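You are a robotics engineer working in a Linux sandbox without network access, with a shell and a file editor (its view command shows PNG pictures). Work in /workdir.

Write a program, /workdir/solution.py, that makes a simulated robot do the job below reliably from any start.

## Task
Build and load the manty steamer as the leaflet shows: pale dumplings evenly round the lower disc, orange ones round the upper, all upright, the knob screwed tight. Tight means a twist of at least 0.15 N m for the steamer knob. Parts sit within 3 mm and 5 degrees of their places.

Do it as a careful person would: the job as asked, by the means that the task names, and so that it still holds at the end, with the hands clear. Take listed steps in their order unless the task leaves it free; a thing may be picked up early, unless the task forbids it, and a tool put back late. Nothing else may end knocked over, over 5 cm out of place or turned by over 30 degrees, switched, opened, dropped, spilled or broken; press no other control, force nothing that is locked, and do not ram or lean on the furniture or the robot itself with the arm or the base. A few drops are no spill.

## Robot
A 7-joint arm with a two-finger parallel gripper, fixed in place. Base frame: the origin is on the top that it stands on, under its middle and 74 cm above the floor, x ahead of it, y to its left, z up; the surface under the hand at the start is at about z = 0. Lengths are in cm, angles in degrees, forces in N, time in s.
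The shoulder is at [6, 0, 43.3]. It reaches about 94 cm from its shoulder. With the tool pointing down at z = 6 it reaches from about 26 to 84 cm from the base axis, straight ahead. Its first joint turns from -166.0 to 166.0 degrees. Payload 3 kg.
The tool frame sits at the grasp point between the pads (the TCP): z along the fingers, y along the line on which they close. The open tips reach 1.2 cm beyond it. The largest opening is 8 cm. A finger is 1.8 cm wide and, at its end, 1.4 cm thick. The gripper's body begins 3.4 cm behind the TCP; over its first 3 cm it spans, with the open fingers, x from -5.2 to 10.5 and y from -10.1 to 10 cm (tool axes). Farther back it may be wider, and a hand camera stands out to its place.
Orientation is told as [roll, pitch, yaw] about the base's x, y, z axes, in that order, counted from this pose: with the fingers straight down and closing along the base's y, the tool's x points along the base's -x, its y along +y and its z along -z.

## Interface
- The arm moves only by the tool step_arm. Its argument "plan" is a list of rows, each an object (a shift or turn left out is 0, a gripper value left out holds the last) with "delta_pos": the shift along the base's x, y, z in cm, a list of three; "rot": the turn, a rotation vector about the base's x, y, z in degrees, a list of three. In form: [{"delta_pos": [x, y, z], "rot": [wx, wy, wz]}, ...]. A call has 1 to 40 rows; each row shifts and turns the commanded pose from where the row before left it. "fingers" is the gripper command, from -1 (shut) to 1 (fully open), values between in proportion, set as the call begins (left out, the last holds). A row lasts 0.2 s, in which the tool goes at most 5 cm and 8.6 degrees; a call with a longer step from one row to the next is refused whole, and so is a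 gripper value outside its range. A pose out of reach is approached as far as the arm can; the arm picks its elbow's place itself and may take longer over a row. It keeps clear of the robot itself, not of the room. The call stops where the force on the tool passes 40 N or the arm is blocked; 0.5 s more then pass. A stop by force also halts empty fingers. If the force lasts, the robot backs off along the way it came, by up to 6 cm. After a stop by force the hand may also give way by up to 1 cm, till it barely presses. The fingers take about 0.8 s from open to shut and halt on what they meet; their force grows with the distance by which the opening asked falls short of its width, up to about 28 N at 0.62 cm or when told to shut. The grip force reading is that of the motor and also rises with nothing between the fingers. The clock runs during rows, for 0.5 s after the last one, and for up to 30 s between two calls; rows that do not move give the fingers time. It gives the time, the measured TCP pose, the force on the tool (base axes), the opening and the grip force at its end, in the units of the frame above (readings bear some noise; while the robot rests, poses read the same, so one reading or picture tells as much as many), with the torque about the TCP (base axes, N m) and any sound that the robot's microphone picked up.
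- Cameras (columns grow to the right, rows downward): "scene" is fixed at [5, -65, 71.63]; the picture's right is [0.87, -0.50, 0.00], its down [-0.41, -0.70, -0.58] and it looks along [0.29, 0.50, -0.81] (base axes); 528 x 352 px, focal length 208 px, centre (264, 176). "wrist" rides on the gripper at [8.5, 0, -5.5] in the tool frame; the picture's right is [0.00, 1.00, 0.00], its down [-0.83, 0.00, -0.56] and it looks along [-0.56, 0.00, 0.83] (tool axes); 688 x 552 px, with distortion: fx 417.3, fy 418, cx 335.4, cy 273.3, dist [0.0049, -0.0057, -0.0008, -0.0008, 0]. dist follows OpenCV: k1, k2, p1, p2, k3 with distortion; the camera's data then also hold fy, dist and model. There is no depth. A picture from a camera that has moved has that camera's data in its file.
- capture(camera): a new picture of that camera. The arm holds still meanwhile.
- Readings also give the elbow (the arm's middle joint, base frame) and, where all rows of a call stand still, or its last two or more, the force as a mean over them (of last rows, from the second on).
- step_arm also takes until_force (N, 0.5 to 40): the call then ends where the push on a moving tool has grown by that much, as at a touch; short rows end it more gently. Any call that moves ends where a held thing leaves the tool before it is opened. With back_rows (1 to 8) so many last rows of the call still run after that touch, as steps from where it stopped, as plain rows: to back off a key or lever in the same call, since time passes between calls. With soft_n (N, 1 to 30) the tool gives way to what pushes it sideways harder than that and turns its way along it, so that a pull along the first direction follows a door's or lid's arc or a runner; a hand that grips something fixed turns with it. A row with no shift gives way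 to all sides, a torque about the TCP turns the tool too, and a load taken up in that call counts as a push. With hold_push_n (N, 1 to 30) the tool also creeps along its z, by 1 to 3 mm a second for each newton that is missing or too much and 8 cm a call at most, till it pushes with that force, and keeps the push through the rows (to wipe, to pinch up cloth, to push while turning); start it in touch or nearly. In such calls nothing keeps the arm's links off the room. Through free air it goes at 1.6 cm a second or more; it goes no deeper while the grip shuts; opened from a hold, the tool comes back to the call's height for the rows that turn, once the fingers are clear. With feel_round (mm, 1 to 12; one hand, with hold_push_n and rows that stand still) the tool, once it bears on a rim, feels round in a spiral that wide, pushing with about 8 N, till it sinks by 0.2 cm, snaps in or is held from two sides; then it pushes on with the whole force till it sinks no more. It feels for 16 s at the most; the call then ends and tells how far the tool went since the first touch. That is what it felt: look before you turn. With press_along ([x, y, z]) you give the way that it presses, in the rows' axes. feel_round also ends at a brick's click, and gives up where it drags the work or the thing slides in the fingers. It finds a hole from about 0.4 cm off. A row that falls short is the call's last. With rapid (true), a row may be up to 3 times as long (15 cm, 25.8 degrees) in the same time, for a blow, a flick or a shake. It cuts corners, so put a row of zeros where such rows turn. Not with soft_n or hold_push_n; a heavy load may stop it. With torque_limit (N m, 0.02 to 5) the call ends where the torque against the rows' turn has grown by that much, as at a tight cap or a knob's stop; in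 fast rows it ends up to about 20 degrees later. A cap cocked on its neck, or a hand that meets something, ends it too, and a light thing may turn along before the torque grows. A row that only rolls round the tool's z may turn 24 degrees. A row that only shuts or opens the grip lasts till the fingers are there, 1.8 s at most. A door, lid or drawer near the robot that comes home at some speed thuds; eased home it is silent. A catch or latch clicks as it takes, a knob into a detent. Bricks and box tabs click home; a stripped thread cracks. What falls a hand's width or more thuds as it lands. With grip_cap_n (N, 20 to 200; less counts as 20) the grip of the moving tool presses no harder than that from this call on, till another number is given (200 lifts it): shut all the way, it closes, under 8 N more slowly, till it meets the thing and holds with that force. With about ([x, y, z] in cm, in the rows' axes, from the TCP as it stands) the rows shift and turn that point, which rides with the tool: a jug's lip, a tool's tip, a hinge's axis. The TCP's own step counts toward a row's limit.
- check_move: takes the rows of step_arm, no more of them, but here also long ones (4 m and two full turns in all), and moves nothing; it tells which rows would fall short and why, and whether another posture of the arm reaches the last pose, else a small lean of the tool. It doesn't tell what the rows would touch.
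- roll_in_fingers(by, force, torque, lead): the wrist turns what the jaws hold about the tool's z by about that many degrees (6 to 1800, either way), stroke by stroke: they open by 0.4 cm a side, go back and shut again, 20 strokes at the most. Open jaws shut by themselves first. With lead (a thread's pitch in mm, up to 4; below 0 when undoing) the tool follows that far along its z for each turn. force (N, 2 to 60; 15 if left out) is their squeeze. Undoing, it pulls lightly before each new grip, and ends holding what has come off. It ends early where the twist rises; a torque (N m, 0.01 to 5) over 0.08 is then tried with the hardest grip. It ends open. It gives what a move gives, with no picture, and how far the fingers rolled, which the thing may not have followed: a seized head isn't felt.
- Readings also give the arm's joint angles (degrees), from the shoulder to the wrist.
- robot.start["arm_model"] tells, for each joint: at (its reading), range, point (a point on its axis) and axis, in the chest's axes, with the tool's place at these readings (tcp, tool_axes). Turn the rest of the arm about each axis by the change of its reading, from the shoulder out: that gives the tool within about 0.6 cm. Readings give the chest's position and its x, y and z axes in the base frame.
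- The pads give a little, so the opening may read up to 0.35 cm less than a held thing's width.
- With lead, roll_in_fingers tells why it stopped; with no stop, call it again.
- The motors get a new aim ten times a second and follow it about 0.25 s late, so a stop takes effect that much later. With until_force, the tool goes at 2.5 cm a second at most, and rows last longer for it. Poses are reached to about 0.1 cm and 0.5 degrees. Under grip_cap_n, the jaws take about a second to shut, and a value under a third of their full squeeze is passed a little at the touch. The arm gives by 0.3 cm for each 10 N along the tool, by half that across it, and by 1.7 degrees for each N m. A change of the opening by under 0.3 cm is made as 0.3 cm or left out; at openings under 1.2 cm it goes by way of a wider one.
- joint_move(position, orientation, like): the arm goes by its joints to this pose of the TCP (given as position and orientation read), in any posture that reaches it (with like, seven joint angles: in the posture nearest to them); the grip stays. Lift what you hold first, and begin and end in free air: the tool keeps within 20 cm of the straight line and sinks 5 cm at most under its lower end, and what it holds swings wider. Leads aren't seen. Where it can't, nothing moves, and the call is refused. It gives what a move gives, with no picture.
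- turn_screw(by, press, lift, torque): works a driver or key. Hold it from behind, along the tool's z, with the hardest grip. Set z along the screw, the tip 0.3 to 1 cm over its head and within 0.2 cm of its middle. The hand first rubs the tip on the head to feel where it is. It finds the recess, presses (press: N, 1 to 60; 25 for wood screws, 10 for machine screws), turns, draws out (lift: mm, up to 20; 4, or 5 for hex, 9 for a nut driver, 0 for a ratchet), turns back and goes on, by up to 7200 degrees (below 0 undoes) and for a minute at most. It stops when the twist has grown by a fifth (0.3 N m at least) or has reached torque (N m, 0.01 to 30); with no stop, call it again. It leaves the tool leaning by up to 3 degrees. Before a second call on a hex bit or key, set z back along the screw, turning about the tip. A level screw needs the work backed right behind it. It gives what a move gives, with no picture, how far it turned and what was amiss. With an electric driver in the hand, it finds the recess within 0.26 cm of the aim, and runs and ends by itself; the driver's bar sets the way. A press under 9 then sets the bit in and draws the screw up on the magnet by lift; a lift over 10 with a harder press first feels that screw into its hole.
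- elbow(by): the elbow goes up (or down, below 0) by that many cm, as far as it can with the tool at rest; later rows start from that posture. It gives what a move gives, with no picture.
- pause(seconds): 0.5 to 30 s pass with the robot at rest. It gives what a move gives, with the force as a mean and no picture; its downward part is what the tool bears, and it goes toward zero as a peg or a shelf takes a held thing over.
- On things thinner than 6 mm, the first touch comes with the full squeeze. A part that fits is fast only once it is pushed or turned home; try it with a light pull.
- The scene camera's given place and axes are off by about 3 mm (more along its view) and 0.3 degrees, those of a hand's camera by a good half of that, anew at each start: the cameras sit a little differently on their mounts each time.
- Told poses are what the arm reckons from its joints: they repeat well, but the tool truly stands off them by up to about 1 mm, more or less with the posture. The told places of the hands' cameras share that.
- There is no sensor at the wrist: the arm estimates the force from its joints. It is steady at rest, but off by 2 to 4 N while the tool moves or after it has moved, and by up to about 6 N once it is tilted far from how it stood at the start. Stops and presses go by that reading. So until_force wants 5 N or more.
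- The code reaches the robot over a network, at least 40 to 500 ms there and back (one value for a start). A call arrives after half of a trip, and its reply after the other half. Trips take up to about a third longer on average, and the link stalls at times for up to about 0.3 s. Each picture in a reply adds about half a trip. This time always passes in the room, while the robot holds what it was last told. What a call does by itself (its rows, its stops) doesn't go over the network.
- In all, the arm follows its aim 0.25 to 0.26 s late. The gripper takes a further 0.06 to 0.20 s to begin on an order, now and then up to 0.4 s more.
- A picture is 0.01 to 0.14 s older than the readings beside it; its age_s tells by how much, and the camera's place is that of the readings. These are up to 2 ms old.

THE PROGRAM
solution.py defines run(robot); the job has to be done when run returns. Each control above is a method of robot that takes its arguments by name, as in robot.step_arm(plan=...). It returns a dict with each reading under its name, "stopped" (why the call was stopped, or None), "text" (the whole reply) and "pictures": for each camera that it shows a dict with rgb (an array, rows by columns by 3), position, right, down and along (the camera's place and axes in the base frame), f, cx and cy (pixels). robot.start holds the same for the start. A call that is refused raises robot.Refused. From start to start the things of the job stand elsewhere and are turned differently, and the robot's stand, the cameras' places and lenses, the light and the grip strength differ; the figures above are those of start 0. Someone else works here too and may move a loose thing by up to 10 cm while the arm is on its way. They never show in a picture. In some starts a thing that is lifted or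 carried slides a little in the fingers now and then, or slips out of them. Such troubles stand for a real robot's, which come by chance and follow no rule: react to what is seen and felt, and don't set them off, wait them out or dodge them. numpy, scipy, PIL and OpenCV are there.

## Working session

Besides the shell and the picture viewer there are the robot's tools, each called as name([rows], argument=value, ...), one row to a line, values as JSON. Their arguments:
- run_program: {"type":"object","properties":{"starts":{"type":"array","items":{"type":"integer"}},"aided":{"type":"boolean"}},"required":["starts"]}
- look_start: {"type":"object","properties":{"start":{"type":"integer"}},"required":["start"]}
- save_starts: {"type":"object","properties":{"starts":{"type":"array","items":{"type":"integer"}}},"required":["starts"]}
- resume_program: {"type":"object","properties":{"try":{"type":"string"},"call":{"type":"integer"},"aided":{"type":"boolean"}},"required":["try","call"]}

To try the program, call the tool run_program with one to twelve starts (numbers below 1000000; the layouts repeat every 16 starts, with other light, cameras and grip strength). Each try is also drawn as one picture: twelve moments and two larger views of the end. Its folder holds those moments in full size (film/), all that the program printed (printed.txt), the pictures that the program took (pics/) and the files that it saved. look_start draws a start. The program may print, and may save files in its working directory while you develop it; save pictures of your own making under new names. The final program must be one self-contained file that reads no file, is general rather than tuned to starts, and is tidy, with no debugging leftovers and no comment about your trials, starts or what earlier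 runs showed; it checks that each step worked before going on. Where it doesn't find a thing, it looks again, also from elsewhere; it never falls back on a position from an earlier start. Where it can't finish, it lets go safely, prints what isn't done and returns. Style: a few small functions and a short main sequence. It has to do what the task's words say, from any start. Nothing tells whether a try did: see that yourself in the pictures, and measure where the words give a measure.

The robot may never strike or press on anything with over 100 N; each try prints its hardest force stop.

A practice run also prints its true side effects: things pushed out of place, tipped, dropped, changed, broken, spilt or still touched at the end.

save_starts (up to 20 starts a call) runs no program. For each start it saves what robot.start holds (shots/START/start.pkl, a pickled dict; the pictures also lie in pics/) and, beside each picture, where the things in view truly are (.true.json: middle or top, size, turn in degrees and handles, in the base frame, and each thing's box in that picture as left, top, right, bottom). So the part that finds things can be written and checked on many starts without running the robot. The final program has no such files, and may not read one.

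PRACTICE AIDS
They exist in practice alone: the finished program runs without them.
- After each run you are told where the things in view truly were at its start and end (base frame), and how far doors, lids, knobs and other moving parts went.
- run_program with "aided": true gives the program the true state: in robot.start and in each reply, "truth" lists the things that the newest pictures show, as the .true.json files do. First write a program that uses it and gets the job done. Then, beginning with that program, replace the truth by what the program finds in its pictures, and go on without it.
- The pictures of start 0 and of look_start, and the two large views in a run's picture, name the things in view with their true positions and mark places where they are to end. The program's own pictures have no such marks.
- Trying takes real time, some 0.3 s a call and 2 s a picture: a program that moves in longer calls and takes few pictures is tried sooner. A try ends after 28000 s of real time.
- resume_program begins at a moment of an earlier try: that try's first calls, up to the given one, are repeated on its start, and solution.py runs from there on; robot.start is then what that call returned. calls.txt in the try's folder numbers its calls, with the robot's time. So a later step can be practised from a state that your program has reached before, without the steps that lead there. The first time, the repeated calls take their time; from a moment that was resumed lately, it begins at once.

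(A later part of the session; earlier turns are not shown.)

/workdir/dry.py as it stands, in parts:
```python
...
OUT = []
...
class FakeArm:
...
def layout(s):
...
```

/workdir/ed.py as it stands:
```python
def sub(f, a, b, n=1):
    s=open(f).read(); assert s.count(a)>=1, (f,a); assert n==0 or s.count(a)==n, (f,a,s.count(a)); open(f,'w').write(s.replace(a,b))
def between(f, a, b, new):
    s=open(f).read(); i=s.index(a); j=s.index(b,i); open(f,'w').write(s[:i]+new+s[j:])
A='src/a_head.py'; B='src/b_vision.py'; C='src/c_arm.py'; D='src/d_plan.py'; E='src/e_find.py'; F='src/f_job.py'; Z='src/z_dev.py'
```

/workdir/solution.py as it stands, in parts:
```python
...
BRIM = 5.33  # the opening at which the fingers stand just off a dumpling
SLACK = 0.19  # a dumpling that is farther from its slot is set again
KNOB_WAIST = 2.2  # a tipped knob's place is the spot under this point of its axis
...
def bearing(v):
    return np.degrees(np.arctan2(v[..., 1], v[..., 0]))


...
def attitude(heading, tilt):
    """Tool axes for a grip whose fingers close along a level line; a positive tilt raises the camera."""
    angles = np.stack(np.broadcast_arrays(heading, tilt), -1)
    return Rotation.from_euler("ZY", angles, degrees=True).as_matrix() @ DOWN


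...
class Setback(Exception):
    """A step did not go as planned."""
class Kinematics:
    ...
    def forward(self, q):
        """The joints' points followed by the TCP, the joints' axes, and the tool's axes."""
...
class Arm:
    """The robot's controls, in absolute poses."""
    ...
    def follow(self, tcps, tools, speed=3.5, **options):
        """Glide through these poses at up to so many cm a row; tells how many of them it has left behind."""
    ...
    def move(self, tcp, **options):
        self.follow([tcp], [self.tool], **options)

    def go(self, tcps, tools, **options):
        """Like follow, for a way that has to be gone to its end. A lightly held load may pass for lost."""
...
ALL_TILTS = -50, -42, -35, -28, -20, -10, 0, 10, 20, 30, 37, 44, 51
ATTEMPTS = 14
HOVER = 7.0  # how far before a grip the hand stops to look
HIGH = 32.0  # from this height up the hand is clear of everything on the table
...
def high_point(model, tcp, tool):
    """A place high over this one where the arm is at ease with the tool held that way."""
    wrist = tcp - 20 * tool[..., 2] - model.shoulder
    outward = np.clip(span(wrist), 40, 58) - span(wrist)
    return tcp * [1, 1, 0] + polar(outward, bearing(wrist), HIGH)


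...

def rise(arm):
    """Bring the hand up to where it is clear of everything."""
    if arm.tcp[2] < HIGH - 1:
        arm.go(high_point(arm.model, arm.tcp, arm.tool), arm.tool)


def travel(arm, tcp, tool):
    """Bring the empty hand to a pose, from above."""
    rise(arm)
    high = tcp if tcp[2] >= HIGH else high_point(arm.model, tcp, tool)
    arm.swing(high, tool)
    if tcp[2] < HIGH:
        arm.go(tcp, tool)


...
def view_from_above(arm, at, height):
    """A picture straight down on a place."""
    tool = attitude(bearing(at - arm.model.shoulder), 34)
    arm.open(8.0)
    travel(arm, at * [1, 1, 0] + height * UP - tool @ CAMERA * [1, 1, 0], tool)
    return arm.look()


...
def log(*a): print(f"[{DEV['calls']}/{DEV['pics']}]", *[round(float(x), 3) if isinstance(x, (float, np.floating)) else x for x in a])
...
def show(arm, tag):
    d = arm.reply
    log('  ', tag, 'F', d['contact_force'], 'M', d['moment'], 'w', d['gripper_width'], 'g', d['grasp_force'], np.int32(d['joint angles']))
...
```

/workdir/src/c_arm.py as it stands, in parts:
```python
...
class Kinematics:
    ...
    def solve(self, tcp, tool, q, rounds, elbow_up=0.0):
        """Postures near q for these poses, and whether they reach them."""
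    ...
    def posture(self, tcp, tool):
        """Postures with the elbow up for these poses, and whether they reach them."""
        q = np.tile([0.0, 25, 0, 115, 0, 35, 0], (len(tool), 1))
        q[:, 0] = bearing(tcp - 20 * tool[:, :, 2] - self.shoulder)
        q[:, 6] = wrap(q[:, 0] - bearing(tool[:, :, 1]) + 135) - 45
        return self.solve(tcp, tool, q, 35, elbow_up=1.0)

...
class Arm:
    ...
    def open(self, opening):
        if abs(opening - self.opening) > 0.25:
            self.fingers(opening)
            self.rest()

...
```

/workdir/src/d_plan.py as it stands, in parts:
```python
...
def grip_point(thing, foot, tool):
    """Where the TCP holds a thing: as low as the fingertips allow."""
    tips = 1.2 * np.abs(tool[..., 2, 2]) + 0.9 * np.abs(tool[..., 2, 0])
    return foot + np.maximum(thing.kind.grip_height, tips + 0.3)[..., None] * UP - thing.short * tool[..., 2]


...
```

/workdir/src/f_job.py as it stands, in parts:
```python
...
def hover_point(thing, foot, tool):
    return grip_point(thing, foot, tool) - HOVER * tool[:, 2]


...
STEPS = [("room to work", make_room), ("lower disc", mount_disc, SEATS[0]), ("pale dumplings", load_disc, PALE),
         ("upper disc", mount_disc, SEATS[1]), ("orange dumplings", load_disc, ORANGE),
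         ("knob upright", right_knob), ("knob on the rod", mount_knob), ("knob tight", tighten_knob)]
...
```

```bash
cd /workdir && grep -v '^$' runs/049_start9/printed.txt | sed -n 1,60p | cut -c1-220; sed -n 112,152p runs/049_start9/calls.txt | cut -c1-260
```

```text
[25/12] found stand [0.97]
[25/12] found disc [0.97, 0.96]
[25/12] found knob [0.89, 0.35]
[25/12] found orange dumpling [0.89, 0.89, 0.89, 0.88, 0.88, 0.88, 0.87, 0.87, 0.84, 0.84]
[25/12] found pale dumpling [0.89, 0.85, 0.85, 0.85, 0.82, 0.81, 0.81, 0.8, 0.78]
[40/16] calib [-0.07  0.07  0.22 -0.13 -0.06 -0.19 -0.25  0.13] 0.01
[40/16] found stand [(0.97, 52.7, 25.6, 0.0, 0.0, 0.0)]
[40/16] found disc [(0.97, 26.7, 36.7, 0.0, 0.0, 0.0), (0.96, 81.4, 37.1, 0.0, 0.0, 0.0)]
[40/16] found knob [(0.89, 60.7, 6.8, 0.0, 0.0, 0.0), (0.68, 66.4, 52.3, 1.2, 71, 180), (0.5, 56.7, 54.2, 1.2, 0.0, 0.0)]
[40/16] found orange dumpling [(0.89, 78.0, 5.8, 1.2, 0.0, 0.0), (0.89, 78.0, 5.8, 1.2, 0.0, 0.0), (0.89, 78.0, 5.8, 1.2, 0.0, 0.0), (0.89, 85.3, 10.3, 1.2, 0.0, 0.0), (0.89, 85.3, 10.3, 1.2, 0.0, 0.0), (0.89, 77.6, 14.3
[40/16] found pale dumpling [(0.89, 22.2, 18.5, 1.2, 0.0, 0.0), (0.85, 30.9, 19.1, 1.2, 0.0, 0.0), (0.85, 30.9, 19.1, 1.2, 0.0, 0.0), (0.82, 35.7, 12.4, 1.2, 0.0, 0.0), (0.81, 18.5, 11.0, 1.2, 0.0, 0.0), (0.8, 18.5, 11.0
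[43/16] route disc [26.74 36.67  0.  ] [52.69 25.61  2.2 ] t56 h-15>-52 l22 c10 0.0
[46/17]   seen stand 0.991 [52.76 25.56  0.  ] err [ 0.06 -0.04  0.  ] [ 0. 15.]
[52/18]   seen disc 1.0 [26.79 36.76  0.04] err [-0.01  0.06  0.04] [0. 4.]
[61/19] in hand [0.09 0.03 0.01] [-0.01  0.    1.  ] [28.7 36.2 17.5  0.   7. ]
[64/20] in hand [ 0.01  0.04 -0.01] [-0.  0.  1.] [ 52.7  25.6  17.6   0.  -31. ]
[68/21] in hand [0.01 0.08 0.  ] [-0. -0.  1.] [ 52.7  25.6  15.3   0.  -31. ]
[70/21]    down 0.04 F [1.8, 0.1, -4.6] M [0.22, 0.24, 0.32] w 2.4 g 22.1 [ 16  51  -2 104  57  69  23]
[74/22]   seen disc 1.0 [52.74 25.56  2.21] err [0.04 0.06 0.01] [  0. -30.]
[80/23]   seen disc 1.0 [52.71 25.54  2.19] err [ 0.01  0.04 -0.01] [  0. -30.]
[80/23] RING pale dumpling [25.6  17.21 16.16 32.01 24.47] []
[83/23] route pale dumpling [35.74 12.43  1.2 ] [46.56 26.32  2.55] t-10 h128>-8 l8 c11 0.0
[88/24]   seen pale dumpling 0.858 [35.76 12.43  1.2 ] err [0.06 0.03 0.  ] [  0. 104.]
[98/24]       > step_arm stopped in row 1: the held thing left the tool; the commanded pose is now the measured one [] [35.75, 12.41, 2.86]
[100/24]      jaw 5.3 (5.01, 0.9) (5.01, 0.3) (4.77, 1.6) (4.77, 1.4)
[107/24]      holds 1.1 4.77
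[115/24]      holds 1.033 4.77
[116/25]      held [ 0.08 -0.01  0.  ] 0.302 [  0.13   0.04  -0.11   0.   -30.  ]
[126/25]       > step_arm None ['out of reach, approached as far as the arm can: row 6 (row 6: joint 5, 6 at its end (1 is at the shoulder); short by 2.0 cm and 0.0 degrees)'] 
Setback: the arm fell short
[126/25] SETBACK the arm fell short
[127/25]       > step_arm None ['out of reach, approached as far as the arm can: row 2 (row 2: joint 5, 6 at its end (1 is at the shoulder); short by 1.6 cm and 0.0 degrees)'] 
[128/25]       > step_arm None ['out of reach, approached as far as the arm can: row 2 (row 2: joint 5, 6 at its end (1 is at the shoulder); short by 1.5 cm and 0.0 degrees)'] 
Setback: the arm fell short
[128/25] SETBACK the arm fell short
[129/25]       > step_arm None ['out of reach, approached as far as the arm can: row 2 (row 2: joint 5, 6 at its end (1 is at the shoulder); short by 1.3 cm and 0.0 degrees)'] 
[130/25]       > step_arm None ['out of reach, approached as far as the arm can: row 2 (row 2: joint 5, 6 at its end (1 is at the shoulder); short by 1.8 cm and 0.0 degrees)'] 
Setback: the arm fell short
[130/25] SETBACK the arm fell short
[131/25]       > step_arm None ['out of reach, approached as far as the arm can: row 2 (row 2: joint 5, 6 at its end (1 is at the shoulder); short by 1.7 cm and 0.0 degrees)'] 
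[132/25]       > step_arm None ['out of reach, approached as far as the arm can: row 2 (row 2: joint 5, 6 at its end (1 is at the shoulder); short by 1.5 cm and 0.0 degrees)'] 
Setback: the arm fell short
[132/25] SETBACK the arm fell short
[133/25]       > step_arm None ['out of reach, approached as far as the arm can: row 2 (row 2: joint 5, 6 at its end (1 is at the shoulder); short by 1.4 cm and 0.0 degrees)'] 
[134/25]       > step_arm None ['out of reach, approached as far as the arm can: row 2 (row 2: joint 5, 6 at its end (1 is at the shoulder); short by 1.9 cm and 0.0 degrees)'] 
Setback: the arm fell short
[134/25] SETBACK the arm fell short
[135/25]       > step_arm None ['out of reach, approached as far as the arm can: row 2 (row 2: joint 5, 6 at its end (1 is at the shoulder); short by 1.7 cm and 0.0 degrees)'] 
[136/25]       > step_arm None ['out of reach, approached as far as the arm can: row 2 (row 2: joint 5, 6 at its end (1 is at the shoulder); short by 1.6 cm and 0.0 degrees)'] 
Setback: the arm fell short
[136/25] SETBACK the arm fell short
[137/25]       > step_arm None ['out of reach, approached as far as the arm can: row 2 (row 2: joint 5, 6 at its end (1 is at the shoulder); short by 1.4 cm and 0.0 degrees)'] 
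[138/25]       > step_arm None ['out of reach, approached as far as the arm can: row 2 (row 2: joint 5, 6 at its end (1 is at the shoulder); short by 1.3 cm and 0.0 degrees)'] 
Setback: the arm fell short
[138/25] SETBACK the arm fell short
[139/25]       > step_arm None ['out of reach, approached as far as the arm can: row 2 (row 2: joint 5, 6 at its end (1 is at the shoulder); short by 1.7 cm and 1.0 degrees)'] 
[140/25]       > step_arm None ['out of reach, approached as far as the arm can: row 2 (row 2: joint 5, 6 at its end (1 is at the shoulder); short by 1.5 cm and 0.0 degrees)'] 
Setback: the arm fell short
[140/25] SETBACK the arm fell short
[141/25]       > step_arm None ['out of reach, approached as far as the arm can: row 2 (row 2: joint 5, 6 at its end (1 is at the shoulder); short by 1.3 cm and 0.0 degrees)'] 
112 193.3 s step_arm
113 194.1 s step_arm
114 194.8 s step_arm
115 195.6 s step_arm
116 195.6 s capture
117 197.7 s step_arm
118 198.8 s step_arm
119 200.0 s step_arm
120 201.2 s step_arm
121 202.2 s step_arm
122 202.9 s step_arm
123 205.1 s step_arm
124 206.2 s step_arm
125 207.0 s step_arm
126 208.8 s step_arm
127 209.7 s step_arm
128 210.7 s step_arm
129 211.6 s step_arm
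130 212.6 s step_arm
131 213.6 s step_arm
132 214.5 s step_arm
133 215.5 s step_arm
134 216.4 s step_arm
135 217.4 s step_arm
136 218.3 s step_arm
137 219.3 s step_arm
138 220.3 s step_arm
139 221.3 s step_arm
140 222.3 s step_arm
141 223.2 s step_arm
142 224.2 s step_arm
143 225.1 s step_arm
144 226.1 s step_arm
145 227.0 s step_arm
146 228.0 s step_arm
147 229.2 s step_arm
148 234.1 s joint_move
149 236.0 s step_arm
150 236.1 s capture
151 238.4 s step_arm
152 241.9 s joint_move
```

```bash
cd /workdir && grep -v '^$' runs/049_start0/printed.txt | grep -E "RING|route|held|seen" | cut -c1-200 | sed -n 1,70p
```

```text
[43/16] route disc [38.15  6.88  0.  ] [ 52.69 -18.57   2.2 ] t56 h-67>-112 l22 c11 0.0
[46/17]   seen stand 0.989 [ 52.87 -18.65   0.  ] err [-0.03  0.05  0.  ] [  0. -27.]
[52/18]   seen disc 1.0 [38.26  6.92  0.06] err [-0.04  0.02  0.06] [  0. -72.]
[74/22]   seen disc 1.0 [ 52.85 -18.61   2.28] err [-0.05  0.09  0.08] [   0. -116.]
[80/23]   seen disc 1.0 [ 52.78 -18.61   2.22] err [-0.12  0.09  0.02] [   0. -116.]
[80/23] RING pale dumpling [22.88 18.65 15.5  23.8  30.29] []
[83/23] route pale dumpling [ 29.58 -27.36   1.2 ] [ 49.47 -13.37   2.55] t-10 h-150>-60 l8 c12 0.0
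[88/24]   seen pale dumpling 0.783 [ 29.59 -27.44   1.2 ] err [-0.01 -0.04  0.  ] [ 0. 56.]
[100/24]       > step_arm stopped in row 1: the held thing left the tool; the commanded pose is now the measured one [] [29.59, -27.42, 2.85]
[118/25]      held [ 0.01 -0.03  0.  ] 0.245 [  0.05   0.03  -0.01   1.   146.  ]
[131/26]   seen disc 1.0 [ 52.79 -18.62   2.22] err [-0.11  0.08  0.02] [   0. -116.]
[131/26]   seen pale dumpling 0.767 [ 49.44 -13.38   2.55] err [-0.06  0.02  0.05] [  0. 146.]
[131/26] RING pale dumpling [22.89  0.04 15.51 23.81 30.3 ] [0.1]
[134/26] route pale dumpling [ 31.3  -19.28   1.2 ] [ 46.78 -20.15   2.55] t-10 h135>15 l8 c10 0.0
[139/27]   seen pale dumpling 0.782 [ 31.2  -19.48   1.2 ] err [0.   0.02 0.  ] [  0. 156.]
[151/27]       > step_arm stopped in row 1: the held thing left the tool; the commanded pose is now the measured one [] [31.17, -19.55, 2.91]
[169/28]      held [-0.01  0.06  0.  ] 0.288 [ 0.09 -0.01 -0.07  0.   36.  ]
[182/29]   seen disc 1.0 [ 52.8  -18.62   2.21] err [-0.1   0.08  0.01] [   0. -116.]
[182/29]   seen pale dumpling 0.762 [ 49.45 -13.39   2.55] err [-0.05  0.01  0.05] [  0. 146.]
[182/29]   seen pale dumpling 0.678 [ 46.82 -20.15   2.55] err [-0.08  0.05  0.05] [ 0. 35.]
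[182/29] RING pale dumpling [22.9   0.03  0.02 23.82 30.31] [0.1, 0.03]
[185/29] route pale dumpling [ 23.02 -21.59   1.2 ] [ 56.76 -13.85   2.55] t-10 h135>-135 l13 c17 0.0
[190/30]   seen pale dumpling 0.777 [ 23.04 -21.66   1.2 ] err [-0.06  0.04  0.  ] [0. 6.]
[200/30]       > step_arm stopped in row 1: the held thing left the tool; the commanded pose is now the measured one [] [23.03, -21.66, 2.85]
[219/31]      held [0.06 0.05 0.  ] 0.264 [ 0.06  0.05 -0.09  0.   97.  ]
[231/32]   seen disc 1.0 [ 52.8  -18.63   2.21] err [-0.1   0.07  0.01] [   0. -116.]
[231/32]   seen pale dumpling 0.759 [ 49.46 -13.4    2.55] err [-0.04 -0.    0.05] [  0. 146.]
[231/32]   seen pale dumpling 0.699 [ 46.82 -20.16   2.55] err [-0.08  0.04  0.05] [ 0. 35.]
[231/32]   seen pale dumpling 0.82 [ 56.78 -13.83   2.55] err [-0.02  0.07  0.05] [ 0. 96.]
[231/32] RING pale dumpling [22.9   0.03  0.02  0.04 30.32] [0.1, 0.03, 0.06]
[234/32] route pale dumpling [ 24.97 -13.22   1.2 ] [ 52.4  -24.82   2.55] t-20 h142>90 l8 c11 0.0
[239/33]   seen pale dumpling 0.888 [ 24.96 -13.43   1.2 ] err [-0.04 -0.03  0.  ] [  0. 106.]
[251/33]       > step_arm stopped in row 1: the held thing left the tool; the commanded pose is now the measured one [] [25.04, -13.48, 2.91]
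[269/34]      held [0.01 0.32 0.  ] 0.227 [ 0.07  0.11  0.03  0.   54.  ]
[282/35]   seen disc 1.0 [ 52.79 -18.6    2.21] err [-0.11  0.1   0.01] [   0. -116.]
[282/35]   seen pale dumpling 0.69 [ 52.4  -24.61   2.55] err [-0.1  -0.01  0.05] [ 0. 54.]
[282/35]   seen pale dumpling 0.757 [ 49.45 -13.37   2.55] err [-0.05  0.03  0.05] [  0. 146.]
[282/35]   seen pale dumpling 0.699 [ 46.8  -20.13   2.55] err [-0.1   0.07  0.05] [ 0. 35.]
[282/35]   seen pale dumpling 0.823 [ 56.77 -13.8    2.55] err [-0.03  0.1   0.05] [ 0. 96.]
[282/35] RING pale dumpling [ 0.18  0.03  0.02  0.04 30.3 ] [0.29, 0.1, 0.03, 0.06]
[285/35] route pale dumpling [ 16.84 -15.49   1.2 ] [ 58.55 -20.89   2.55] t37 h-52>-23 l8 c21 0.0
[290/36]   seen pale dumpling 0.82 [ 16.94 -15.56   1.2 ] err [-0.06  0.04  0.  ] [  0. -44.]
[302/36]       > step_arm stopped in row 1: the held thing left the tool; the commanded pose is now the measured one [] [16.97, -15.54, 3.0]
[321/37]      held [0.04 0.02 0.  ] 0.437 [  0.02  -0.07  -0.02   0.   -13.  ]
[334/38]   seen disc 1.0 [ 52.77 -18.63   2.19] err [-0.13  0.07 -0.01] [   0. -116.]
[334/38]   seen pale dumpling 0.68 [ 52.38 -24.64   2.55] err [-0.12 -0.04  0.05] [ 0. 54.]
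[334/38]   seen pale dumpling 0.769 [ 49.44 -13.4    2.55] err [-0.06 -0.    0.05] [  0. 146.]
[334/38]   seen pale dumpling 0.712 [ 46.79 -20.16   2.55] err [-0.11  0.04  0.05] [ 0. 35.]
[334/38]   seen pale dumpling 0.8 [ 56.75 -13.83   2.55] err [-0.05  0.07  0.05] [ 0. 96.]
[334/38]   seen pale dumpling 0.797 [ 58.61 -20.97   2.55] err [-0.09  0.03  0.05] [  0. -14.]
[334/38] RING pale dumpling [0.18 0.02 0.03 0.03 0.09] [0.29, 0.1, 0.03, 0.06, 0.04]
[337/38] route disc [ 80.   -30.85   0.  ] [ 52.77 -18.63   7.8 ] t50 h-142>-105 l22 c8 0.0
[340/39]   seen disc 1.0 [ 52.87 -18.64   2.2 ] err [-0.03  0.06 -0.  ] [   0. -116.]
[346/40]   seen disc 1.0 [ 79.85 -30.99   0.03] err [-0.05  0.01  0.03] [  0. -45.]
[356/40]       > step_arm stopped in row 8: the held thing left the tool; the commanded pose is now the measured one ['heard: thud'] [78.44, -32.01, 20.68]
Setback: stopped in row 8: the held thing left the tool; the commanded pose is now the measured one
[357/40] SETBACK stopped in row 8: the held thing left the tool; the commanded pose is now the measured one
[364/41]   seen disc 1.0 [ 52.77 -18.62   2.17] err [-0.13  0.08 -0.03] [   0. -116.]
[392/54]   seen disc 1.0 [ 52.81 -18.62   2.24] err [-0.09  0.08  0.04] [   0. -116.]
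[392/54]   seen pale dumpling 0.702 [ 46.81 -20.15   2.55] err [-0.09  0.05  0.05] [ 0. 35.]
[392/54]   seen pale dumpling 0.827 [ 56.8  -13.81   2.55] err [-0.    0.09  0.05] [ 0. 96.]
[392/54]   seen pale dumpling 0.766 [ 49.47 -13.39   2.55] err [-0.03  0.01  0.05] [  0. 146.]
[392/54]   seen pale dumpling 0.664 [ 52.42 -24.64   2.55] err [-0.08 -0.04  0.05] [ 0. 54.]
[392/54]   seen pale dumpling 0.789 [ 58.66 -20.97   2.55] err [-0.04  0.03  0.05] [  0. -14.]
[392/54] RING pale dumpling [0.01 0.05 0.03 0.17 0.1 ] [0.03, 0.06, 0.1, 0.29, 0.04]
[395/54] route disc [ 78.43 -31.98   0.  ] [ 52.81 -18.62   7.8 ] t50 h-142>-105 l22 c10 0.0
[398/55]   seen disc 1.0 [ 52.88 -18.66   2.18] err [-0.02  0.04 -0.02] [   0. -116.]
[404/56]   seen disc 1.0 [ 78.35 -31.89   0.08] err [0.05 0.01 0.08] [  0. -43.]
[427/60]   seen disc 1.0 [ 52.88 -18.61   7.83] err [-0.02  0.09  5.63] [   0. -116.]
[433/61]   seen disc 1.0 [ 52.86 -18.61   7.79] err [-0.04  0.09  5.59] [   0. -116.]
```

```bash
cd /workdir && grep -v '^$' runs/049_start9/printed.txt | sed -n 72,110p | cut -c1-220; ls runs/049_start9 runs/049_start9/pics | head -20; cat runs/049_start9/pics/*025*.json 2>/dev/null | head -50
```

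```text
[147/25]       > step_arm None ['out of reach, approached as far as the arm can: row 3 (row 3: joint 5, 6 at its end (1 is at the shoulder); short by 0.4 cm and 1.0 degrees)'] 
[150/26]   seen disc 1.0 [52.74 25.52  2.18] err [ 0.04  0.02 -0.02] [  0. -30.]
[175/38] found disc [(0.96, 81.4, 37.1, 0.0, 0.0, 0.0), (0.73, 52.6, 25.7, 0.0, 0.0, 0.0)]
[175/38] found knob [(0.9, 60.7, 6.8, 0.0, 0.0, 0.0)]
[175/38] found orange dumpling [(0.89, 85.3, 10.2, 1.2, 0.0, 0.0), (0.89, 85.3, 10.2, 1.2, 0.0, 0.0), (0.89, 85.2, 10.2, 1.2, 0.0, 0.0), (0.89, 78.0, 5.9, 1.2, 0.0, 0.0), (0.89, 77.6, 14.2, 1.2, 0.0, 0.0), (0.87, 70.5, 1
[175/38] found pale dumpling [(0.88, 22.2, 18.5, 1.2, 0.0, 0.0), (0.88, 22.2, 18.5, 1.2, 0.0, 0.0), (0.88, 22.2, 18.5, 1.2, 0.0, 0.0), (0.82, 30.9, 19.2, 1.2, 0.0, 0.0), (0.81, 18.5, 11.0, 1.2, 0.0, 0.0), (0.81, 18.5, 11
[178/39]   seen disc 1.0 [52.73 25.55  2.19] err [ 0.03  0.05 -0.01] [  0. -30.]
[178/39]   seen pale dumpling 0.734 [46.68 26.26  2.55] err [-0.02 -0.04  0.05] [  0. -30.]
[178/39] RING pale dumpling [25.61 17.22 32.01 24.47  0.12] [0.15]
[181/39] route pale dumpling [30.93 19.15  1.2 ] [50.09 19.94  2.55] t-10 h112>68 l8 c13 0.0
[186/40]   seen pale dumpling 0.888 [30.9  19.01  1.2 ] err [-0.    0.01  0.  ] [   0. -156.]
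[196/40]       > step_arm stopped in row 1: the held thing left the tool; the commanded pose is now the measured one [] [30.89, 18.96, 2.86]
[198/40]      jaw 5.36 (5.07, 0.2) (5.07, 0.1) (4.82, 1.4) (4.82, 1.3)
[205/40]      holds 0.867 4.82
[213/40]      holds 0.983 4.82
[214/41]      held [0.08 0.05 0.  ] 0.309 [ -0.02   0.08  -0.06   0.   159.  ]
[227/42]   seen disc 1.0 [52.74 25.53  2.2 ] err [ 0.04  0.03 -0.  ] [  0. -30.]
[227/42]   seen pale dumpling 0.625 [50.18 20.    2.55] err [-0.02 -0.    0.05] [  0. 159.]
[227/42]   seen pale dumpling 0.719 [46.67 26.24  2.55] err [-0.03 -0.06  0.05] [  0. -30.]
[227/42] RING pale dumpling [25.61  0.12 32.01 24.46  0.11] [0.18, 0.15]
[230/42] route pale dumpling [22.18 18.54  1.2 ] [51.58 31.62  2.55] t20 h53>75 l13 c42 0.0
[235/43]   seen pale dumpling 0.807 [22.26 18.42  1.2 ] err [0.06 0.02 0.  ] [  0. 154.]
[245/43]       > step_arm stopped in row 1: the held thing left the tool; the commanded pose is now the measured one [] [22.22, 18.39, 2.97]
[247/43]      jaw 5.3 (5.01, 0.9) (5.01, 0.2) (4.77, 0.6) (4.75, 0.7)
[254/43]      holds 0.767 4.75
[262/43]      holds 0.567 4.75
[263/44]      held [0.04 0.05 0.  ] 0.549 [  0.04  -0.01   0.01   0.   177.  ]
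[274/45]   seen disc 1.0 [52.74 25.53  2.2 ] err [ 0.04  0.03 -0.  ] [  0. -30.]
[274/45]   seen pale dumpling 0.833 [51.62 31.61  2.55] err [0.02 0.01 0.05] [  0. 177.]
[274/45]   seen pale dumpling 0.627 [50.2  20.    2.55] err [-0.    0.    0.05] [  0. 159.]
[274/45]   seen pale dumpling 0.721 [46.69 26.25  2.55] err [-0.01 -0.05  0.05] [  0. -30.]
[274/45] RING pale dumpling [ 0.03  0.13 32.01 24.47  0.12] [0.06, 0.18, 0.15]
[277/45] route pale dumpling [27.1  11.52  1.2 ] [57.26 21.28  2.55] t-28 h150>142 l8 c13 0.0
[282/46]   seen pale dumpling 0.86 [27.14 11.45  1.2 ] err [ 0.04 -0.05  0.  ] [ 0. 54.]
[293/46]       > step_arm stopped in row 1: the held thing left the tool; the commanded pose is now the measured one [] [27.14, 11.48, 3.04]
[294/46]      jaw 5.3 (5.01, 0.5) (5.01, 0.1) (4.78, 1.4) (4.77, 1.5)
[301/46]      holds 1.1 4.77
[309/46]      holds 1.167 4.77
[310/47]      held [-0.13  0.13  0.  ] 0.346 [-0.09  0.02 -0.07  0.   47.  ]
runs/049_start9:
calls.txt
film
film.png
pics
printed.txt
solution.py
views.pkl

runs/049_start9/pics:
000_scene.json
000_scene.png
000_wrist.json
000_wrist.png
003_wrist.json
003_wrist.png
006_wrist.json
006_wrist.png
008_wrist.json
008_wrist.png
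```

```bash
cd /workdir && cat > st.py <<'E'
import glob,re,sys,numpy as np
M=[]
for d in sum([glob.glob(f'runs/{r}_start*') for r in sys.argv[1:]],[]):
    L=open(d+'/printed.txt').read().split('\n')
    for k in ('pale','orange'):
        r=[l for l in L if 'RING '+k in l]
        if not r: continue
        a,b=re.findall(r'\[([^\]]*)\]',r[-1])[1:3]
        a=[float(x) for x in a.split()]; b=[float(x) for x in b.split(',')] if b else []
        if len(b)==5 and max(a)<1: M+=[(k=='pale',x,y) for x,y in zip(a,b)]
M=np.array(M); print(len(M))
for lo,hi in ((0,.05),(.05,.1),(.1,.13),(.13,.16),(.16,.2),(.2,.3)):
    s=M[(M[:,1]>=lo)&(M[:,1]<hi)]
    if len(s): print(lo,hi,len(s),'true mean',s[:,2].mean().round(3),'max',np.sort(s[:,2])[-4:])
E
python st.py 044 045 047 049
```

```text
225
0 0.05 46 true mean 0.072 max [0.13 0.14 0.14 0.14]
0.05 0.1 85 true mean 0.087 max [0.17 0.19 0.2  0.26]
0.1 0.13 49 true mean 0.106 max [0.19 0.21 0.21 0.24]
0.13 0.16 27 true mean 0.13 max [0.2  0.2  0.2  0.22]
0.16 0.2 18 true mean 0.168 max [0.23 0.23 0.23 0.29]
```

```bash
cd /workdir && cp -r src src_049 && python - <<'E'
from ed import *
between(E,'def rise(arm):','def travel(','''def rise(arm):
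    """Bring the hand up to where it is clear of everything; it straightens if the wrist runs out of play."""
    for tool in (arm.tool, attitude(bearing(arm.tool[:, 1]) - 90, 0)):
        if arm.tcp[2] < HIGH - 1:
            arm.follow([high_point(arm.model, arm.tcp, tool)], [tool])
    if arm.tcp[2] < HIGH - 4:
        raise Setback("the hand can't get up")


''')
sub(A,'SLACK = 0.19','SLACK = 0.17')
sub(D,'ATTEMPTS = 14','ATTEMPTS = 20')
E
cat > exp13.py <<'E'

def _run(robot):
    log(list(robot.start))
    arm = Arm(robot); log(arm.model.low, arm.model.high)
    show(arm, 'start'); log(arm.tcp)
    rise(arm); show(arm, 'risen'); log(arm.tcp, arm.reply['orientation'])
    view_from_above(arm, np.array([52.7, 25.6, 0]), 18); show(arm, 'view')
E
cat src/[a-z]_*.py exp13.py > solution.py
```

```text
(no output)
```

resume_program(try="049_start9", call=125, aided=true)

```text
start 9: the program ran to its end; ended at 210 s after 2 calls; force stops 0; side effects: none; picture: runs/050_start9/film.png
truly, at the start (base frame, cm): steamer stand middle [52.7, 25.6, 7.4], turned 15.0 degrees; steamer disc middle [26.8, 36.7, 2.8], turned 4.0 degrees; meat dumpling middle [18.5, 11.0, 3.1], turned 4.0 degrees; meat dumpling middle [27.1, 11.5, 3.1], turned 54.0 degrees; meat dumpling middle [35.7, 12.4, 3.1], turned 104.0 degrees; meat dumpling middle [22.2, 18.4, 3.1], turned 154.0 degrees; meat dumpling middle [30.9, 19.0, 3.1], turned -156.0 degrees; steamer disc middle [81.2, 36.9, 2.8], turned 7.0 degrees; pumpkin dumpling middle [70.3, 10.0, 2.8], turned -28.0 degrees; pumpkin dumpling middle [77.9, 5.8, 2.8], turned 22.0 degrees; pumpkin dumpling middle [85.7, 2.1, 2.8], turned 72.0 degrees; pumpkin dumpling middle [77.4, 14.3, 2.8], turned 122.0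 degrees; pumpkin dumpling middle [85.1, 10.2, 2.8], turned 172.0 degrees; steamer knob middle [60.6, 6.8, 1.9], turned -29.0 degrees; pumpkin dumpling board middle [79.5, 9.0, 0.6], turned -28.0 degrees; meat dumpling board middle [26.8, 15.1, 0.6], turned 4.0 degrees
truly, at the end (base frame, cm): steamer stand middle [52.7, 25.6, 7.4], turned 15.0 degrees; steamer disc middle [52.7, 25.5, 5.0], turned -30.0 degrees; meat dumpling middle [18.5, 11.0, 3.1], turned 4.0 degrees; meat dumpling middle [27.1, 11.5, 3.1], turned 54.0 degrees; meat dumpling middle [46.7, 26.3, 4.4], turned -30.0 degrees; meat dumpling middle [22.2, 18.4, 3.1], turned 154.0 degrees; meat dumpling middle [30.9, 19.0, 3.1], turned -156.0 degrees; steamer disc middle [81.2, 36.9, 2.8], turned 7.0 degrees; pumpkin dumpling middle [70.3, 10.0, 2.8], turned -28.0 degrees; pumpkin dumpling middle [77.9, 5.8, 2.8], turned 22.0 degrees; pumpkin dumpling middle [85.7, 2.1, 2.8], turned 72.0 degrees; pumpkin dumpling middle [77.4, 14.3, 2.8], turned 122.0 degrees; pumpkin dumpling middle [85.1, 10.2, 2.8], turned 172.0 degrees; steamer knob middle [60.6, 6.8, 1.9], turned -29.0 degrees; meat dumpling board middle [26.8, 15.1, 0.6], turned 4.0 degrees; steamer leaflet middle [52.0, 59.2, 13.3], turned 0.0 degrees
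```

```bash
cd /workdir && grep -v '^$' runs/050_start9/printed.txt | cut -c1-400; cat runs/050_start9/calls.txt | tail -4
```

```text
[0/0] ['stopped', 'text', 'clock', 'position', 'orientation', 'contact_force', 'mean force', 'moment', 'gripper_width', 'grasp_force', 'joint angles', 'elbow', "joints allow a turn about the tool's z of", 'chest position', 'chest axes', 'truth', 'pictures', 'arm_model']
[0/0] [-164.  -99. -164.    6. -164.  -33. -209.] [164.  99. 164. 174. 164. 179. 119.]
[0/0]    start F [0.2, 1.0, -1.3] M [-0.31, 0.12, -0.08] w 7.95 g 0.1 [ 31  41  11 110 143 -25 -99]
[0/0] [45.48 26.46 11.07]
[1/0]       > step_arm None ['out of reach, approached as far as the arm can: row 6 (row 6: joint 5, 6 at its end (1 is at the shoulder); short by 2.0 cm and 0.0 degrees)'] 
[2/0]       > step_arm None ['out of reach, approached as far as the arm can: row 2 (row 2: joint 5, 6 at its end (1 is at the shoulder); short by 1.7 cm and 2.0 degrees)'] 
[2/0] EXC Traceback (most recent call last):
  File "solution.py", line 1290, in run
    try: _run(Spy(robot))
         ~~~~^^^^^^^^^^^^
  File "solution.py", line 1299, in _run
    rise(arm); show(arm, 'risen'); log(arm.tcp, arm.reply['orientation'])
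    ~~~~^^^^^
  File "solution.py", line 746, in rise
    raise Setback("the hand can't get up")
<run_path>.Setback: the hand can't get up
124 206.2 s step_arm
125 207.0 s step_arm
126 208.8 s step_arm
127 209.7 s step_arm
```

```bash
cd /workdir && python - <<'E'
from ed import *
between(E,'def rise(arm):','def travel(','''def rise(arm):
    """Bring the hand up to where it is clear of everything; from the shoulder if the wrist runs out of play."""
    if arm.tcp[2] < HIGH - 1:
        arm.move(high_point(arm.model, arm.tcp, arm.tool))
    if arm.tcp[2] < HIGH - 1:
        points, _, tools = arm.model.forward(arm.q - np.outer(np.arange(2, 60, 2), np.eye(7)[1]))
        count = np.argmax(points[:, 7, 2] > HIGH) + 1
        arm.go(points[:count, 7], tools[:count])


''')
E
cat src/[a-z]_*.py exp13.py > solution.py; cat dry.py
```

```text
import pickle, glob, time, sys, json
exec(''.join(open(f).read() for f in sorted(glob.glob('src/[a-z]_*.py'))))
N = {v: k for k, v in NAMES.items()}
OUT = []
def log(*a):
    if a[0] == 'route': OUT.append(f"{a[1][:2]}{'*%.0f,%.0f' % tuple(a[3][:2]) if a[3][2] == 0 else ''}:{a[4].replace(' ', '')}{'/%s' % a[5] if a[5] else ''}")
    if a[0] == 'no route': OUT.append(f"NO-{a[1][:2]}")
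class FakeArm:
    def __init__(s, d): s.model = Kinematics(d); s.tcp = np.zeros(3); s.tool = DOWN; s.load = None
    def __getattr__(s, n): return lambda *a, **k: None
def nothing(*a, **k): return None
view_from_above = locate_steamer = locate = carry = lower_on_rod = let_go = travel = fit_disc = log_held = see_held_disc = nothing
def fit_outline(v, k, at, r): return at, 1
def in_reach(arm, route): return True
def pick(arm, route): arm.load = route.thing; return np.zeros(3)
def right_knob(*a): pass
STEPS[5] = ('x', right_knob)
def set_down(arm, goal): arm.load.at = goal
def line_up_disc(arm, over): return over
def layout(s):
    d = pickle.load(open(f'shots/{s % 16}/start.pkl', 'rb'))
    things = json.load(open(f'shots/{s % 16}/pics/000_scene.true.json'))['things']
    T = Table(); T.things = [Thing(N[t['name']], np.array([*t['centre'][:2], t['foot_top_z'][0]])) for t in things if t['name'] in N]
    if s >= 16:
        rng = np.random.default_rng(s); c = T.rod.copy(); R = turn(rng.uniform(-8, 8) * UP); sh = np.r_[rng.uniform(-1, 3), rng.uniform(-3, 3), 0]
        for t in T.things: t.at = c + R @ (t.at - c) + sh
    T.room = np.full(CELLS.shape[:2], 99.)
    outlines = np.vstack([thing.at + circles(thing.kind.profile, 30) for thing in T.things])
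    among = Delaunay(outlines[:, :2]).find_simplex(CELLS[..., :2]) >= 0
    T.top_room = distance_transform_edt(among & (T.room_among_things(T.all(PALE) + T.all(ORANGE)) > 4))
    return d, T
if __name__ == '__main__':
    for s in map(int, sys.argv[1:]):
        d, T = layout(s); arm = FakeArm(d); t0 = time.time(); OUT.clear()
        T.phase = bearing(T.rod - arm.model.shoulder)
        try:
            for _, step, *details in STEPS[:-1]: step(arm, T, *details)
        except Setback as e: OUT.append(f'FAIL {e}')
        print(s, len(T.things), ' '.join(OUT), f'{time.time() - t0:.0f}s', flush=True)
```

resume_program(try="049_start9", call=125, aided=true)

```text
start 9: the program ran to its end; ended at 219 s after 5 calls; force stops 0; side effects: none; picture: runs/051_start9/film.png
truly, at the start (base frame, cm): steamer stand middle [52.7, 25.6, 7.4], turned 15.0 degrees; steamer disc middle [26.8, 36.7, 2.8], turned 4.0 degrees; meat dumpling middle [18.5, 11.0, 3.1], turned 4.0 degrees; meat dumpling middle [27.1, 11.5, 3.1], turned 54.0 degrees; meat dumpling middle [35.7, 12.4, 3.1], turned 104.0 degrees; meat dumpling middle [22.2, 18.4, 3.1], turned 154.0 degrees; meat dumpling middle [30.9, 19.0, 3.1], turned -156.0 degrees; steamer disc middle [81.2, 36.9, 2.8], turned 7.0 degrees; pumpkin dumpling middle [70.3, 10.0, 2.8], turned -28.0 degrees; pumpkin dumpling middle [77.9, 5.8, 2.8], turned 22.0 degrees; pumpkin dumpling middle [85.7, 2.1, 2.8], turned 72.0 degrees; pumpkin dumpling middle [77.4, 14.3, 2.8], turned 122.0 degrees; pumpkin dumpling middle [85.1, 10.2, 2.8], turned 172.0 degrees; steamer knob middle [60.6, 6.8, 1.9], turned -29.0 degrees; pumpkin dumpling board middle [79.5, 9.0, 0.6], turned -28.0 degrees; meat dumpling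 board middle [26.8, 15.1, 0.6], turned 4.0 degrees
truly, at the end (base frame, cm): steamer stand middle [52.7, 25.6, 7.4], turned 15.0 degrees; steamer disc middle [52.7, 25.5, 5.0], turned -30.0 degrees; meat dumpling middle [18.5, 11.0, 3.1], turned 4.0 degrees; meat dumpling middle [27.1, 11.5, 3.1], turned 54.0 degrees; meat dumpling middle [46.7, 26.3, 4.4], turned -30.0 degrees; meat dumpling middle [22.2, 18.4, 3.1], turned 154.0 degrees; meat dumpling middle [30.9, 19.0, 3.1], turned -156.0 degrees; steamer disc middle [81.2, 36.9, 2.8], turned 7.0 degrees; pumpkin dumpling middle [70.3, 10.0, 2.8], turned -28.0 degrees; pumpkin dumpling middle [77.4, 14.3, 2.8], turned 122.0 degrees; steamer knob middle [60.6, 6.8, 1.9], turned -29.0 degrees; steamer leaflet middle [52.0, 59.2, 13.3], turned 0.0 degrees; pumpkin dumpling board middle [79.5, 9.0, 0.6], turned -28.0 degrees; meat dumpling board middle [26.8, 15.1, 0.6], turned 4.0 degrees
```

```bash
cd /workdir && grep -v '^$' runs/051_start9/printed.txt | cut -c1-300 | tail -8
```

```text
[0/0] ['stopped', 'text', 'clock', 'position', 'orientation', 'contact_force', 'mean force', 'moment', 'gripper_width', 'grasp_force', 'joint angles', 'elbow', "joints allow a turn about the tool's z of", 'chest position', 'chest axes', 'truth', 'pictures', 'arm_model']
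[0/0] [-164.  -99. -164.    6. -164.  -33. -209.] [164.  99. 164. 174. 164. 179. 119.]
[0/0]    start F [0.2, 1.0, -1.3] M [-0.31, 0.12, -0.08] w 7.95 g 0.1 [ 31  41  11 110 143 -25 -99]
[0/0] [45.48 26.46 11.07]
[1/0]       > step_arm None ['out of reach, approached as far as the arm can: row 6 (row 6: joint 5, 6 at its end (1 is at the shoulder); short by 2.0 cm and 0.0 degrees)'] 
[2/0]    risen F [1.1, 2.1, 0.0] M [-0.23, 0.01, 0.01] w 7.95 g 0.1 [  32   15    7  112  161  -33 -118]
[2/0] [48.58 28.76 33.11] [10.6, -19.9, -10.0]
[5/1]    view F [1.7, -4.3, 0.5] M [0.16, 0.08, -0.17] w 7.95 g 0.0 [28 43  0 89  0 80  0]
```

```bash
cd /workdir && nproc && cat > dry2.py <<'E'
import sys
exec(open('dry.py').read().split("if __name__")[0])
def in_reach(arm, route):
    m = arm.model; th = route.thing
    q, _ = m.posture(grip_point(th, th.at, route.tools[:1]), route.tools[:1]); Q = [q[0]]
    put = route.tools[-1]; hv = hover_point(th, route.goal, put)
    for tcp, tool in [*zip(route.tcps, route.tools), (grip_point(th, route.goal, put), put), (hv, put), *[(p, put) for p in np.linspace(hv, high_point(m, hv, put), 5)]]:
        q, _ = m.solve(tcp[None], tool[None], q, 6); Q.append(q[0])
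    Q = np.array(Q); OUT.append(f"<q6 {Q[:,5].min():.0f} q5 {np.abs(Q[:,4]).max():.0f}>")
    return True
for s in map(int, sys.argv[1:]):
    d, T = layout(s); arm = FakeArm(d); t0 = time.time(); OUT.clear()
    T.phase = bearing(T.rod - arm.model.shoulder)
    try:
        for _, step, *details in STEPS[:-1]: step(arm, T, *details)
    except Setback as e: OUT.append(f'FAIL {e}')
    print(s, len(T.things), ' '.join(OUT), f'{time.time() - t0:.0f}s', flush=True)
E
export OMP_NUM_THREADS=1 OPENBLAS_NUM_THREADS=1; seq 0 15 | xargs -P 4 -n 1 python dry2.py > dry_a.txt; python - <<'E'
import re
for l in sorted(open('/workdir/dry_a.txt'), key=lambda l:int(l.split()[0])):
    R=re.findall(r'<q6 (-?\d+) q5 (\d+)> (\S+)',l)
    print(l.split()[0], len(R), [r for r in R if int(r[0])<15], re.findall(r'NO-\w+|FAIL.*',l))
E
```

```text
2
0 13 [('-7', '47', 'pa:t-10h82>15l8c6'), ('-8', '44', 'pa:t-10h-150>-60l8c13'), ('-20', '55', 'pa:t-10h-150>-135l8c18'), ('4', '14', 'pa:t-20h142>90l8c10'), ('-5', '20', 'or:t-10h-60>-52l12c12'), ('-20', '37', 'or:t-28h-38>15l12c24'), ('5', '6', 'kn:t0h82>105l21c1')] []
1 13 [('-6', '48', 'pa:t-10h90>15l8c7'), ('-8', '47', 'pa:t-10h-150>-60l8c13'), ('9', '12', 'pa:t-20h120>98l8c10'), ('-23', '61', 'or:t20h98>128l12c14'), ('-13', '59', 'or:t-20h-8>15l12c20'), ('12', '5', 'kn:t0h68>82l21c2')] []
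2 14 [('-14', '61', 'pa:t-20h158>68l8c7'), ('13', '17', 'pa:t-28h172>142l8c11'), ('10', '17', 'pa*27,31:t-35h-172>-158l8c49'), ('6', '10', 'pa:t-10h-135>-150l8c9'), ('-7', '23', 'or:t10h150>-180l12c9'), ('14', '112', 'or:t30h-180>-113l12c28'), ('-1', '4', 'kn:t0h-52>-30l21c1')] ['NO-pa']
3 13 [('-4', '48', 'pa:t-10h165>60l8c7'), ('-19', '24', 'pa:t-10h-60>-15l8c14'), ('3', '16', 'pa:t-28h-165>-150l8c32'), ('-20', '45', 'or:t20h142>172l12c13'), ('-11', '57', 'or:t-20h30>60l12c20'), ('11', '5', 'kn:t0h105>120l21c6')] []
4 13 [('-14', '55', 'pa:t-10h135>60l8c7'), ('-22', '45', 'pa:t-10h-60>-15l8c17'), ('14', '11', 'or:t0h-8>-45l12c10'), ('-14', '30', 'or:t10h135>172l12c10'), ('-7', '35', 'or:t-10h22>60l12c17'), ('6', '7', 'kn:t0h142>165l21c2')] []
5 13 [('-3', '48', 'pa:t-10h112>15l8c6'), ('-10', '52', 'pa:t-10h-142>-60l8c15'), ('3', '17', 'pa:t-28h158>158l8c31'), ('-22', '19', 'or:t-20h-60>-52l12c16'), ('14', '116', 'or:t30h135>-165l12c28'), ('3', '6', 'kn:t0h45>68l21c1')] []
6 13 [('-2', '43', 'pa:t-10h75>15l8c6'), ('-18', '17', 'pa:t-10h-98>-60l8c11'), ('-11', '54', 'pa:t-10h-158>-135l8c16'), ('-6', '14', 'pa:t-10h142>90l8c9'), ('4', '21', 'pa:t-20h135>158l8c19'), ('-21', '52', 'or:t20h105>128l12c11'), ('-17', '38', 'or:t-28h-45>15l12c22')] []
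7 14 [('5', '38', 'pa:t-10h-172>105l8c9'), ('-12', '59', 'pa:t-10h0>-112l8c10'), ('-19', '41', 'pa:t0h90>150l12c34'), ('-6', '136', 'pa:t-10h135>30l13c21'), ('12', '12', 'pa:t-10h-158>172l8c11'), ('7', '22', 'or:t20h-60>-75l12c10'), ('10', '50', 'kn*34,-30:t30h82>38l14c12'), ('-4', '14', 'kn:t0h-8>30l21c7')] ['NO-kn']
8 13 [('-8', '48', 'pa:t-10h75>15l8c6'), ('-8', '46', 'pa:t-10h-158>-60l8c13'), ('-4', '14', 'pa:t-10h128>90l8c8'), ('8', '62', 'pa:t37h53>45l8c12'), ('12', '21', 'pa:t-28h135>158l8c21'), ('-12', '25', 'or:t10h98>128l12c8'), ('-15', '51', 'or:t-20h-68>15l12c20'), ('4', '6', 'kn:t0h-98>-75l21c1')] []
9 13 [('-2', '46', 'pa:t-10h165>68l8c7'), ('-14', '82', 'pa:t-10h-135>-8l8c14'), ('6', '20', 'pa:t-20h-135>142l8c11'), ('4', '14', 'pa:t-28h-165>-150l8c27'), ('-8', '26', 'or:t10h142>-180l12c13'), ('-1', '20', 'or:t-10h22>68l12c17'), ('14', '6', 'kn:t0h-30>-8l21c1')] []
10 14 [('9', '116', 'pa:t0h-38>-113l12c44'), ('-25', '80', 'pa:t-10h120>-90l8c12'), ('4', '17', 'pa:t-10h-105>-158l8c11'), ('6', '55', 'or:t20h-15>90l17c13'), ('7', '23', 'kn:t0h-135>-165l21c32')] []
11 13 [('-6', '45', 'pa:t-10h68>15l8c6'), ('-18', '25', 'pa:t-10h-105>-60l8c13'), ('-2', '8', 'pa:t-10h105>90l8c8'), ('4', '59', 'pa:t37h53>45l8c13'), ('3', '22', 'pa:t-20h135>158l8c21'), ('-10', '20', 'or:t10h120>128l12c8'), ('-14', '63', 'or:t20h142>-165l12c20'), ('10', '5', 'kn:t0h-112>-82l21c1')] []
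12 13 [('-4', '45', 'pa:t-10h75>15l8c6'), ('-12', '22', 'pa:t-10h-120>-60l8c12'), ('-4', '8', 'pa:t-10h105>90l8c9'), ('-8', '24', 'or:t10h98>128l12c7'), ('-20', '42', 'or:t-28h-45>15l12c24')] []
13 14 [('-2', '40', 'or*41,-36:t37h150>-30l8c30/0.4'), ('-3', '44', 'pa:t-10h75>15l8c6'), ('-11', '19', 'pa:t-10h-128>-60l8c12'), ('-5', '8', 'pa:t-10h105>90l8c9'), ('-7', '15', 'or:t-10h-67>-52l12c7'), ('14', '115', 'or:t30h135>-165l12c27')] []
14 13 [('-19', '64', 'pa:t-20h158>68l8c7'), ('-24', '25', 'pa:t-10h-52>-8l8c19'), ('13', '22', 'pa:t-28h-150>142l8c12'), ('9', '33', 'pa:t-35h-172>-120l8c55'), ('-10', '23', 'or:t10h150>-180l12c10'), ('-18', '38', 'or:t-28h8>68l12c26')] []
15 13 [('-22', '35', 'pa:t-10h-30>-8l8c9'), ('-5', '50', 'pa:t-10h-180>68l8c7'), ('11', '13', 'pa:t-20h165>142l8c8'), ('12', '20', 'pa:t-28h-165>-150l8c19'), ('-4', '41', 'or:t-10h-15>60l12c12'), ('-23', '62', 'or:t20h142>172l12c22'), ('3', '6', 'kn:t0h-45>-22l21c1')] []
```

```bash
cd /workdir && for s in 0 13 2; do grep -v '^$' runs/049_start$s/printed.txt | tail -12 | cut -c1-330; echo; done
```

```text
[879/86]      stroke [-0.06 -0.05 -0.08] [ -1.  23. -18. 136.  18.  23.  27.] None
[884/86]       > roll_in_fingers None ['fingers rolled: 100.0', 'strokes: 2'] 
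[884/86]      stroke [-0.04 -0.08 -0.1 ] [ -2.  23. -18. 136.  18.  23.  27.] None
[889/86]       > roll_in_fingers None ['fingers rolled: 100.0', 'strokes: 2'] 
[889/86]      stroke [-0.08 -0.05 -0.05] [ -2.  23. -17. 136.  17.  23.  28.] None
[894/86]       > roll_in_fingers the twist at the wrist rose to the torque asked for ['fingers rolled: 63.0', 'strokes: 3'] 
[894/86]      stroke [-0.08 -0.    0.02] [ -7.  22. -13. 136.  12.  23.   8.] the twist at the wrist rose to the torque asked for
[898/87]      hard [('disc', -120.0), ('disc', -9.0), ('knob', -43.0)]
[905/87]       > roll_in_fingers the twist at the wrist rose to the torque asked for ['fingers rolled: 2.0', 'strokes: 2'] 
[905/87]      stroke [-0.01  0.05 -0.09] [-24.  22.   2. 136.  -1.  22. -56.] the twist at the wrist rose to the torque asked for
[909/88]      hard [('disc', -132.0), ('disc', -21.0), ('knob', -57.0)]
The steamer is built and loaded, and its knob is tight.

[785/68]      stroke [ 0.02 -0.06  0.01] [ -8.  26. -10. 129.  10.  26.  33.] None
[789/68]       > roll_in_fingers None ['fingers rolled: 100.0', 'strokes: 2'] 
[789/68]      stroke [-0.01  0.01 -0.03] [ -8.  26. -11. 130.  11.  26.  33.] None
[792/68]       > roll_in_fingers None ['fingers rolled: 100.0', 'strokes: 2'] 
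[792/68]      stroke [-0.01  0.01 -0.05] [ -7.  26. -11. 130.  11.  26.  32.] None
[797/68]       > roll_in_fingers the twist at the wrist rose to the torque asked for ['fingers rolled: 63.0', 'strokes: 3'] 
[797/68]      stroke [ 0.    0.02 -0.04] [-11.  25.  -8. 130.   7.  26.  14.] the twist at the wrist rose to the torque asked for
[801/69]      hard [('disc', -101.0), ('disc', 10.0), ('knob', -42.0)]
[808/69]       > roll_in_fingers the twist at the wrist rose to the torque asked for ['fingers rolled: 2.0', 'strokes: 2'] 
[808/69]      stroke [-0.08 -0.02 -0.05] [-26.  25.   6. 130.  -6.  26. -50.] the twist at the wrist rose to the torque asked for
[812/70]      hard [('disc', -112.0), ('disc', -2.0), ('knob', -57.0)]
The steamer is built and loaded, and its knob is tight.

[853/73]      stroke [ 0.07 -0.05  0.01] [ 32.  25.  -2. 129.   2.  25.  39.] None
[858/73]       > roll_in_fingers None ['fingers rolled: 100.0', 'strokes: 2'] 
[858/73]      stroke [ 0.05 -0.05 -0.02] [ 31.  26.  -1. 129.   1.  26.  39.] None
[863/73]       > roll_in_fingers None ['fingers rolled: 100.0', 'strokes: 2'] 
[863/73]      stroke [ 0.27 -0.07 -0.01] [ 30.  26.  -0. 129.   1.  26.  39.] None
[868/73]       > roll_in_fingers the twist at the wrist rose to the torque asked for ['fingers rolled: 63.0', 'strokes: 3'] 
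[868/73]      stroke [-0.04 -0.04  0.  ] [ 26.  25.   4. 129.  -4.  26.  22.] the twist at the wrist rose to the torque asked for
[872/74]      hard [('disc', -20.0), ('disc', 40.0), ('knob', -36.0)]
[879/74]       > roll_in_fingers the twist at the wrist rose to the torque asked for ['fingers rolled: 1.0', 'strokes: 2'] 
[879/74]      stroke [-0.03  0.03 -0.04] [ 10.  27.  18. 128. -19.  27. -44.] the twist at the wrist rose to the torque asked for
[883/75]      hard [('disc', -21.0), ('disc', 39.0), ('knob', -38.0)]
The steamer is built and loaded, and its knob is tight.
```

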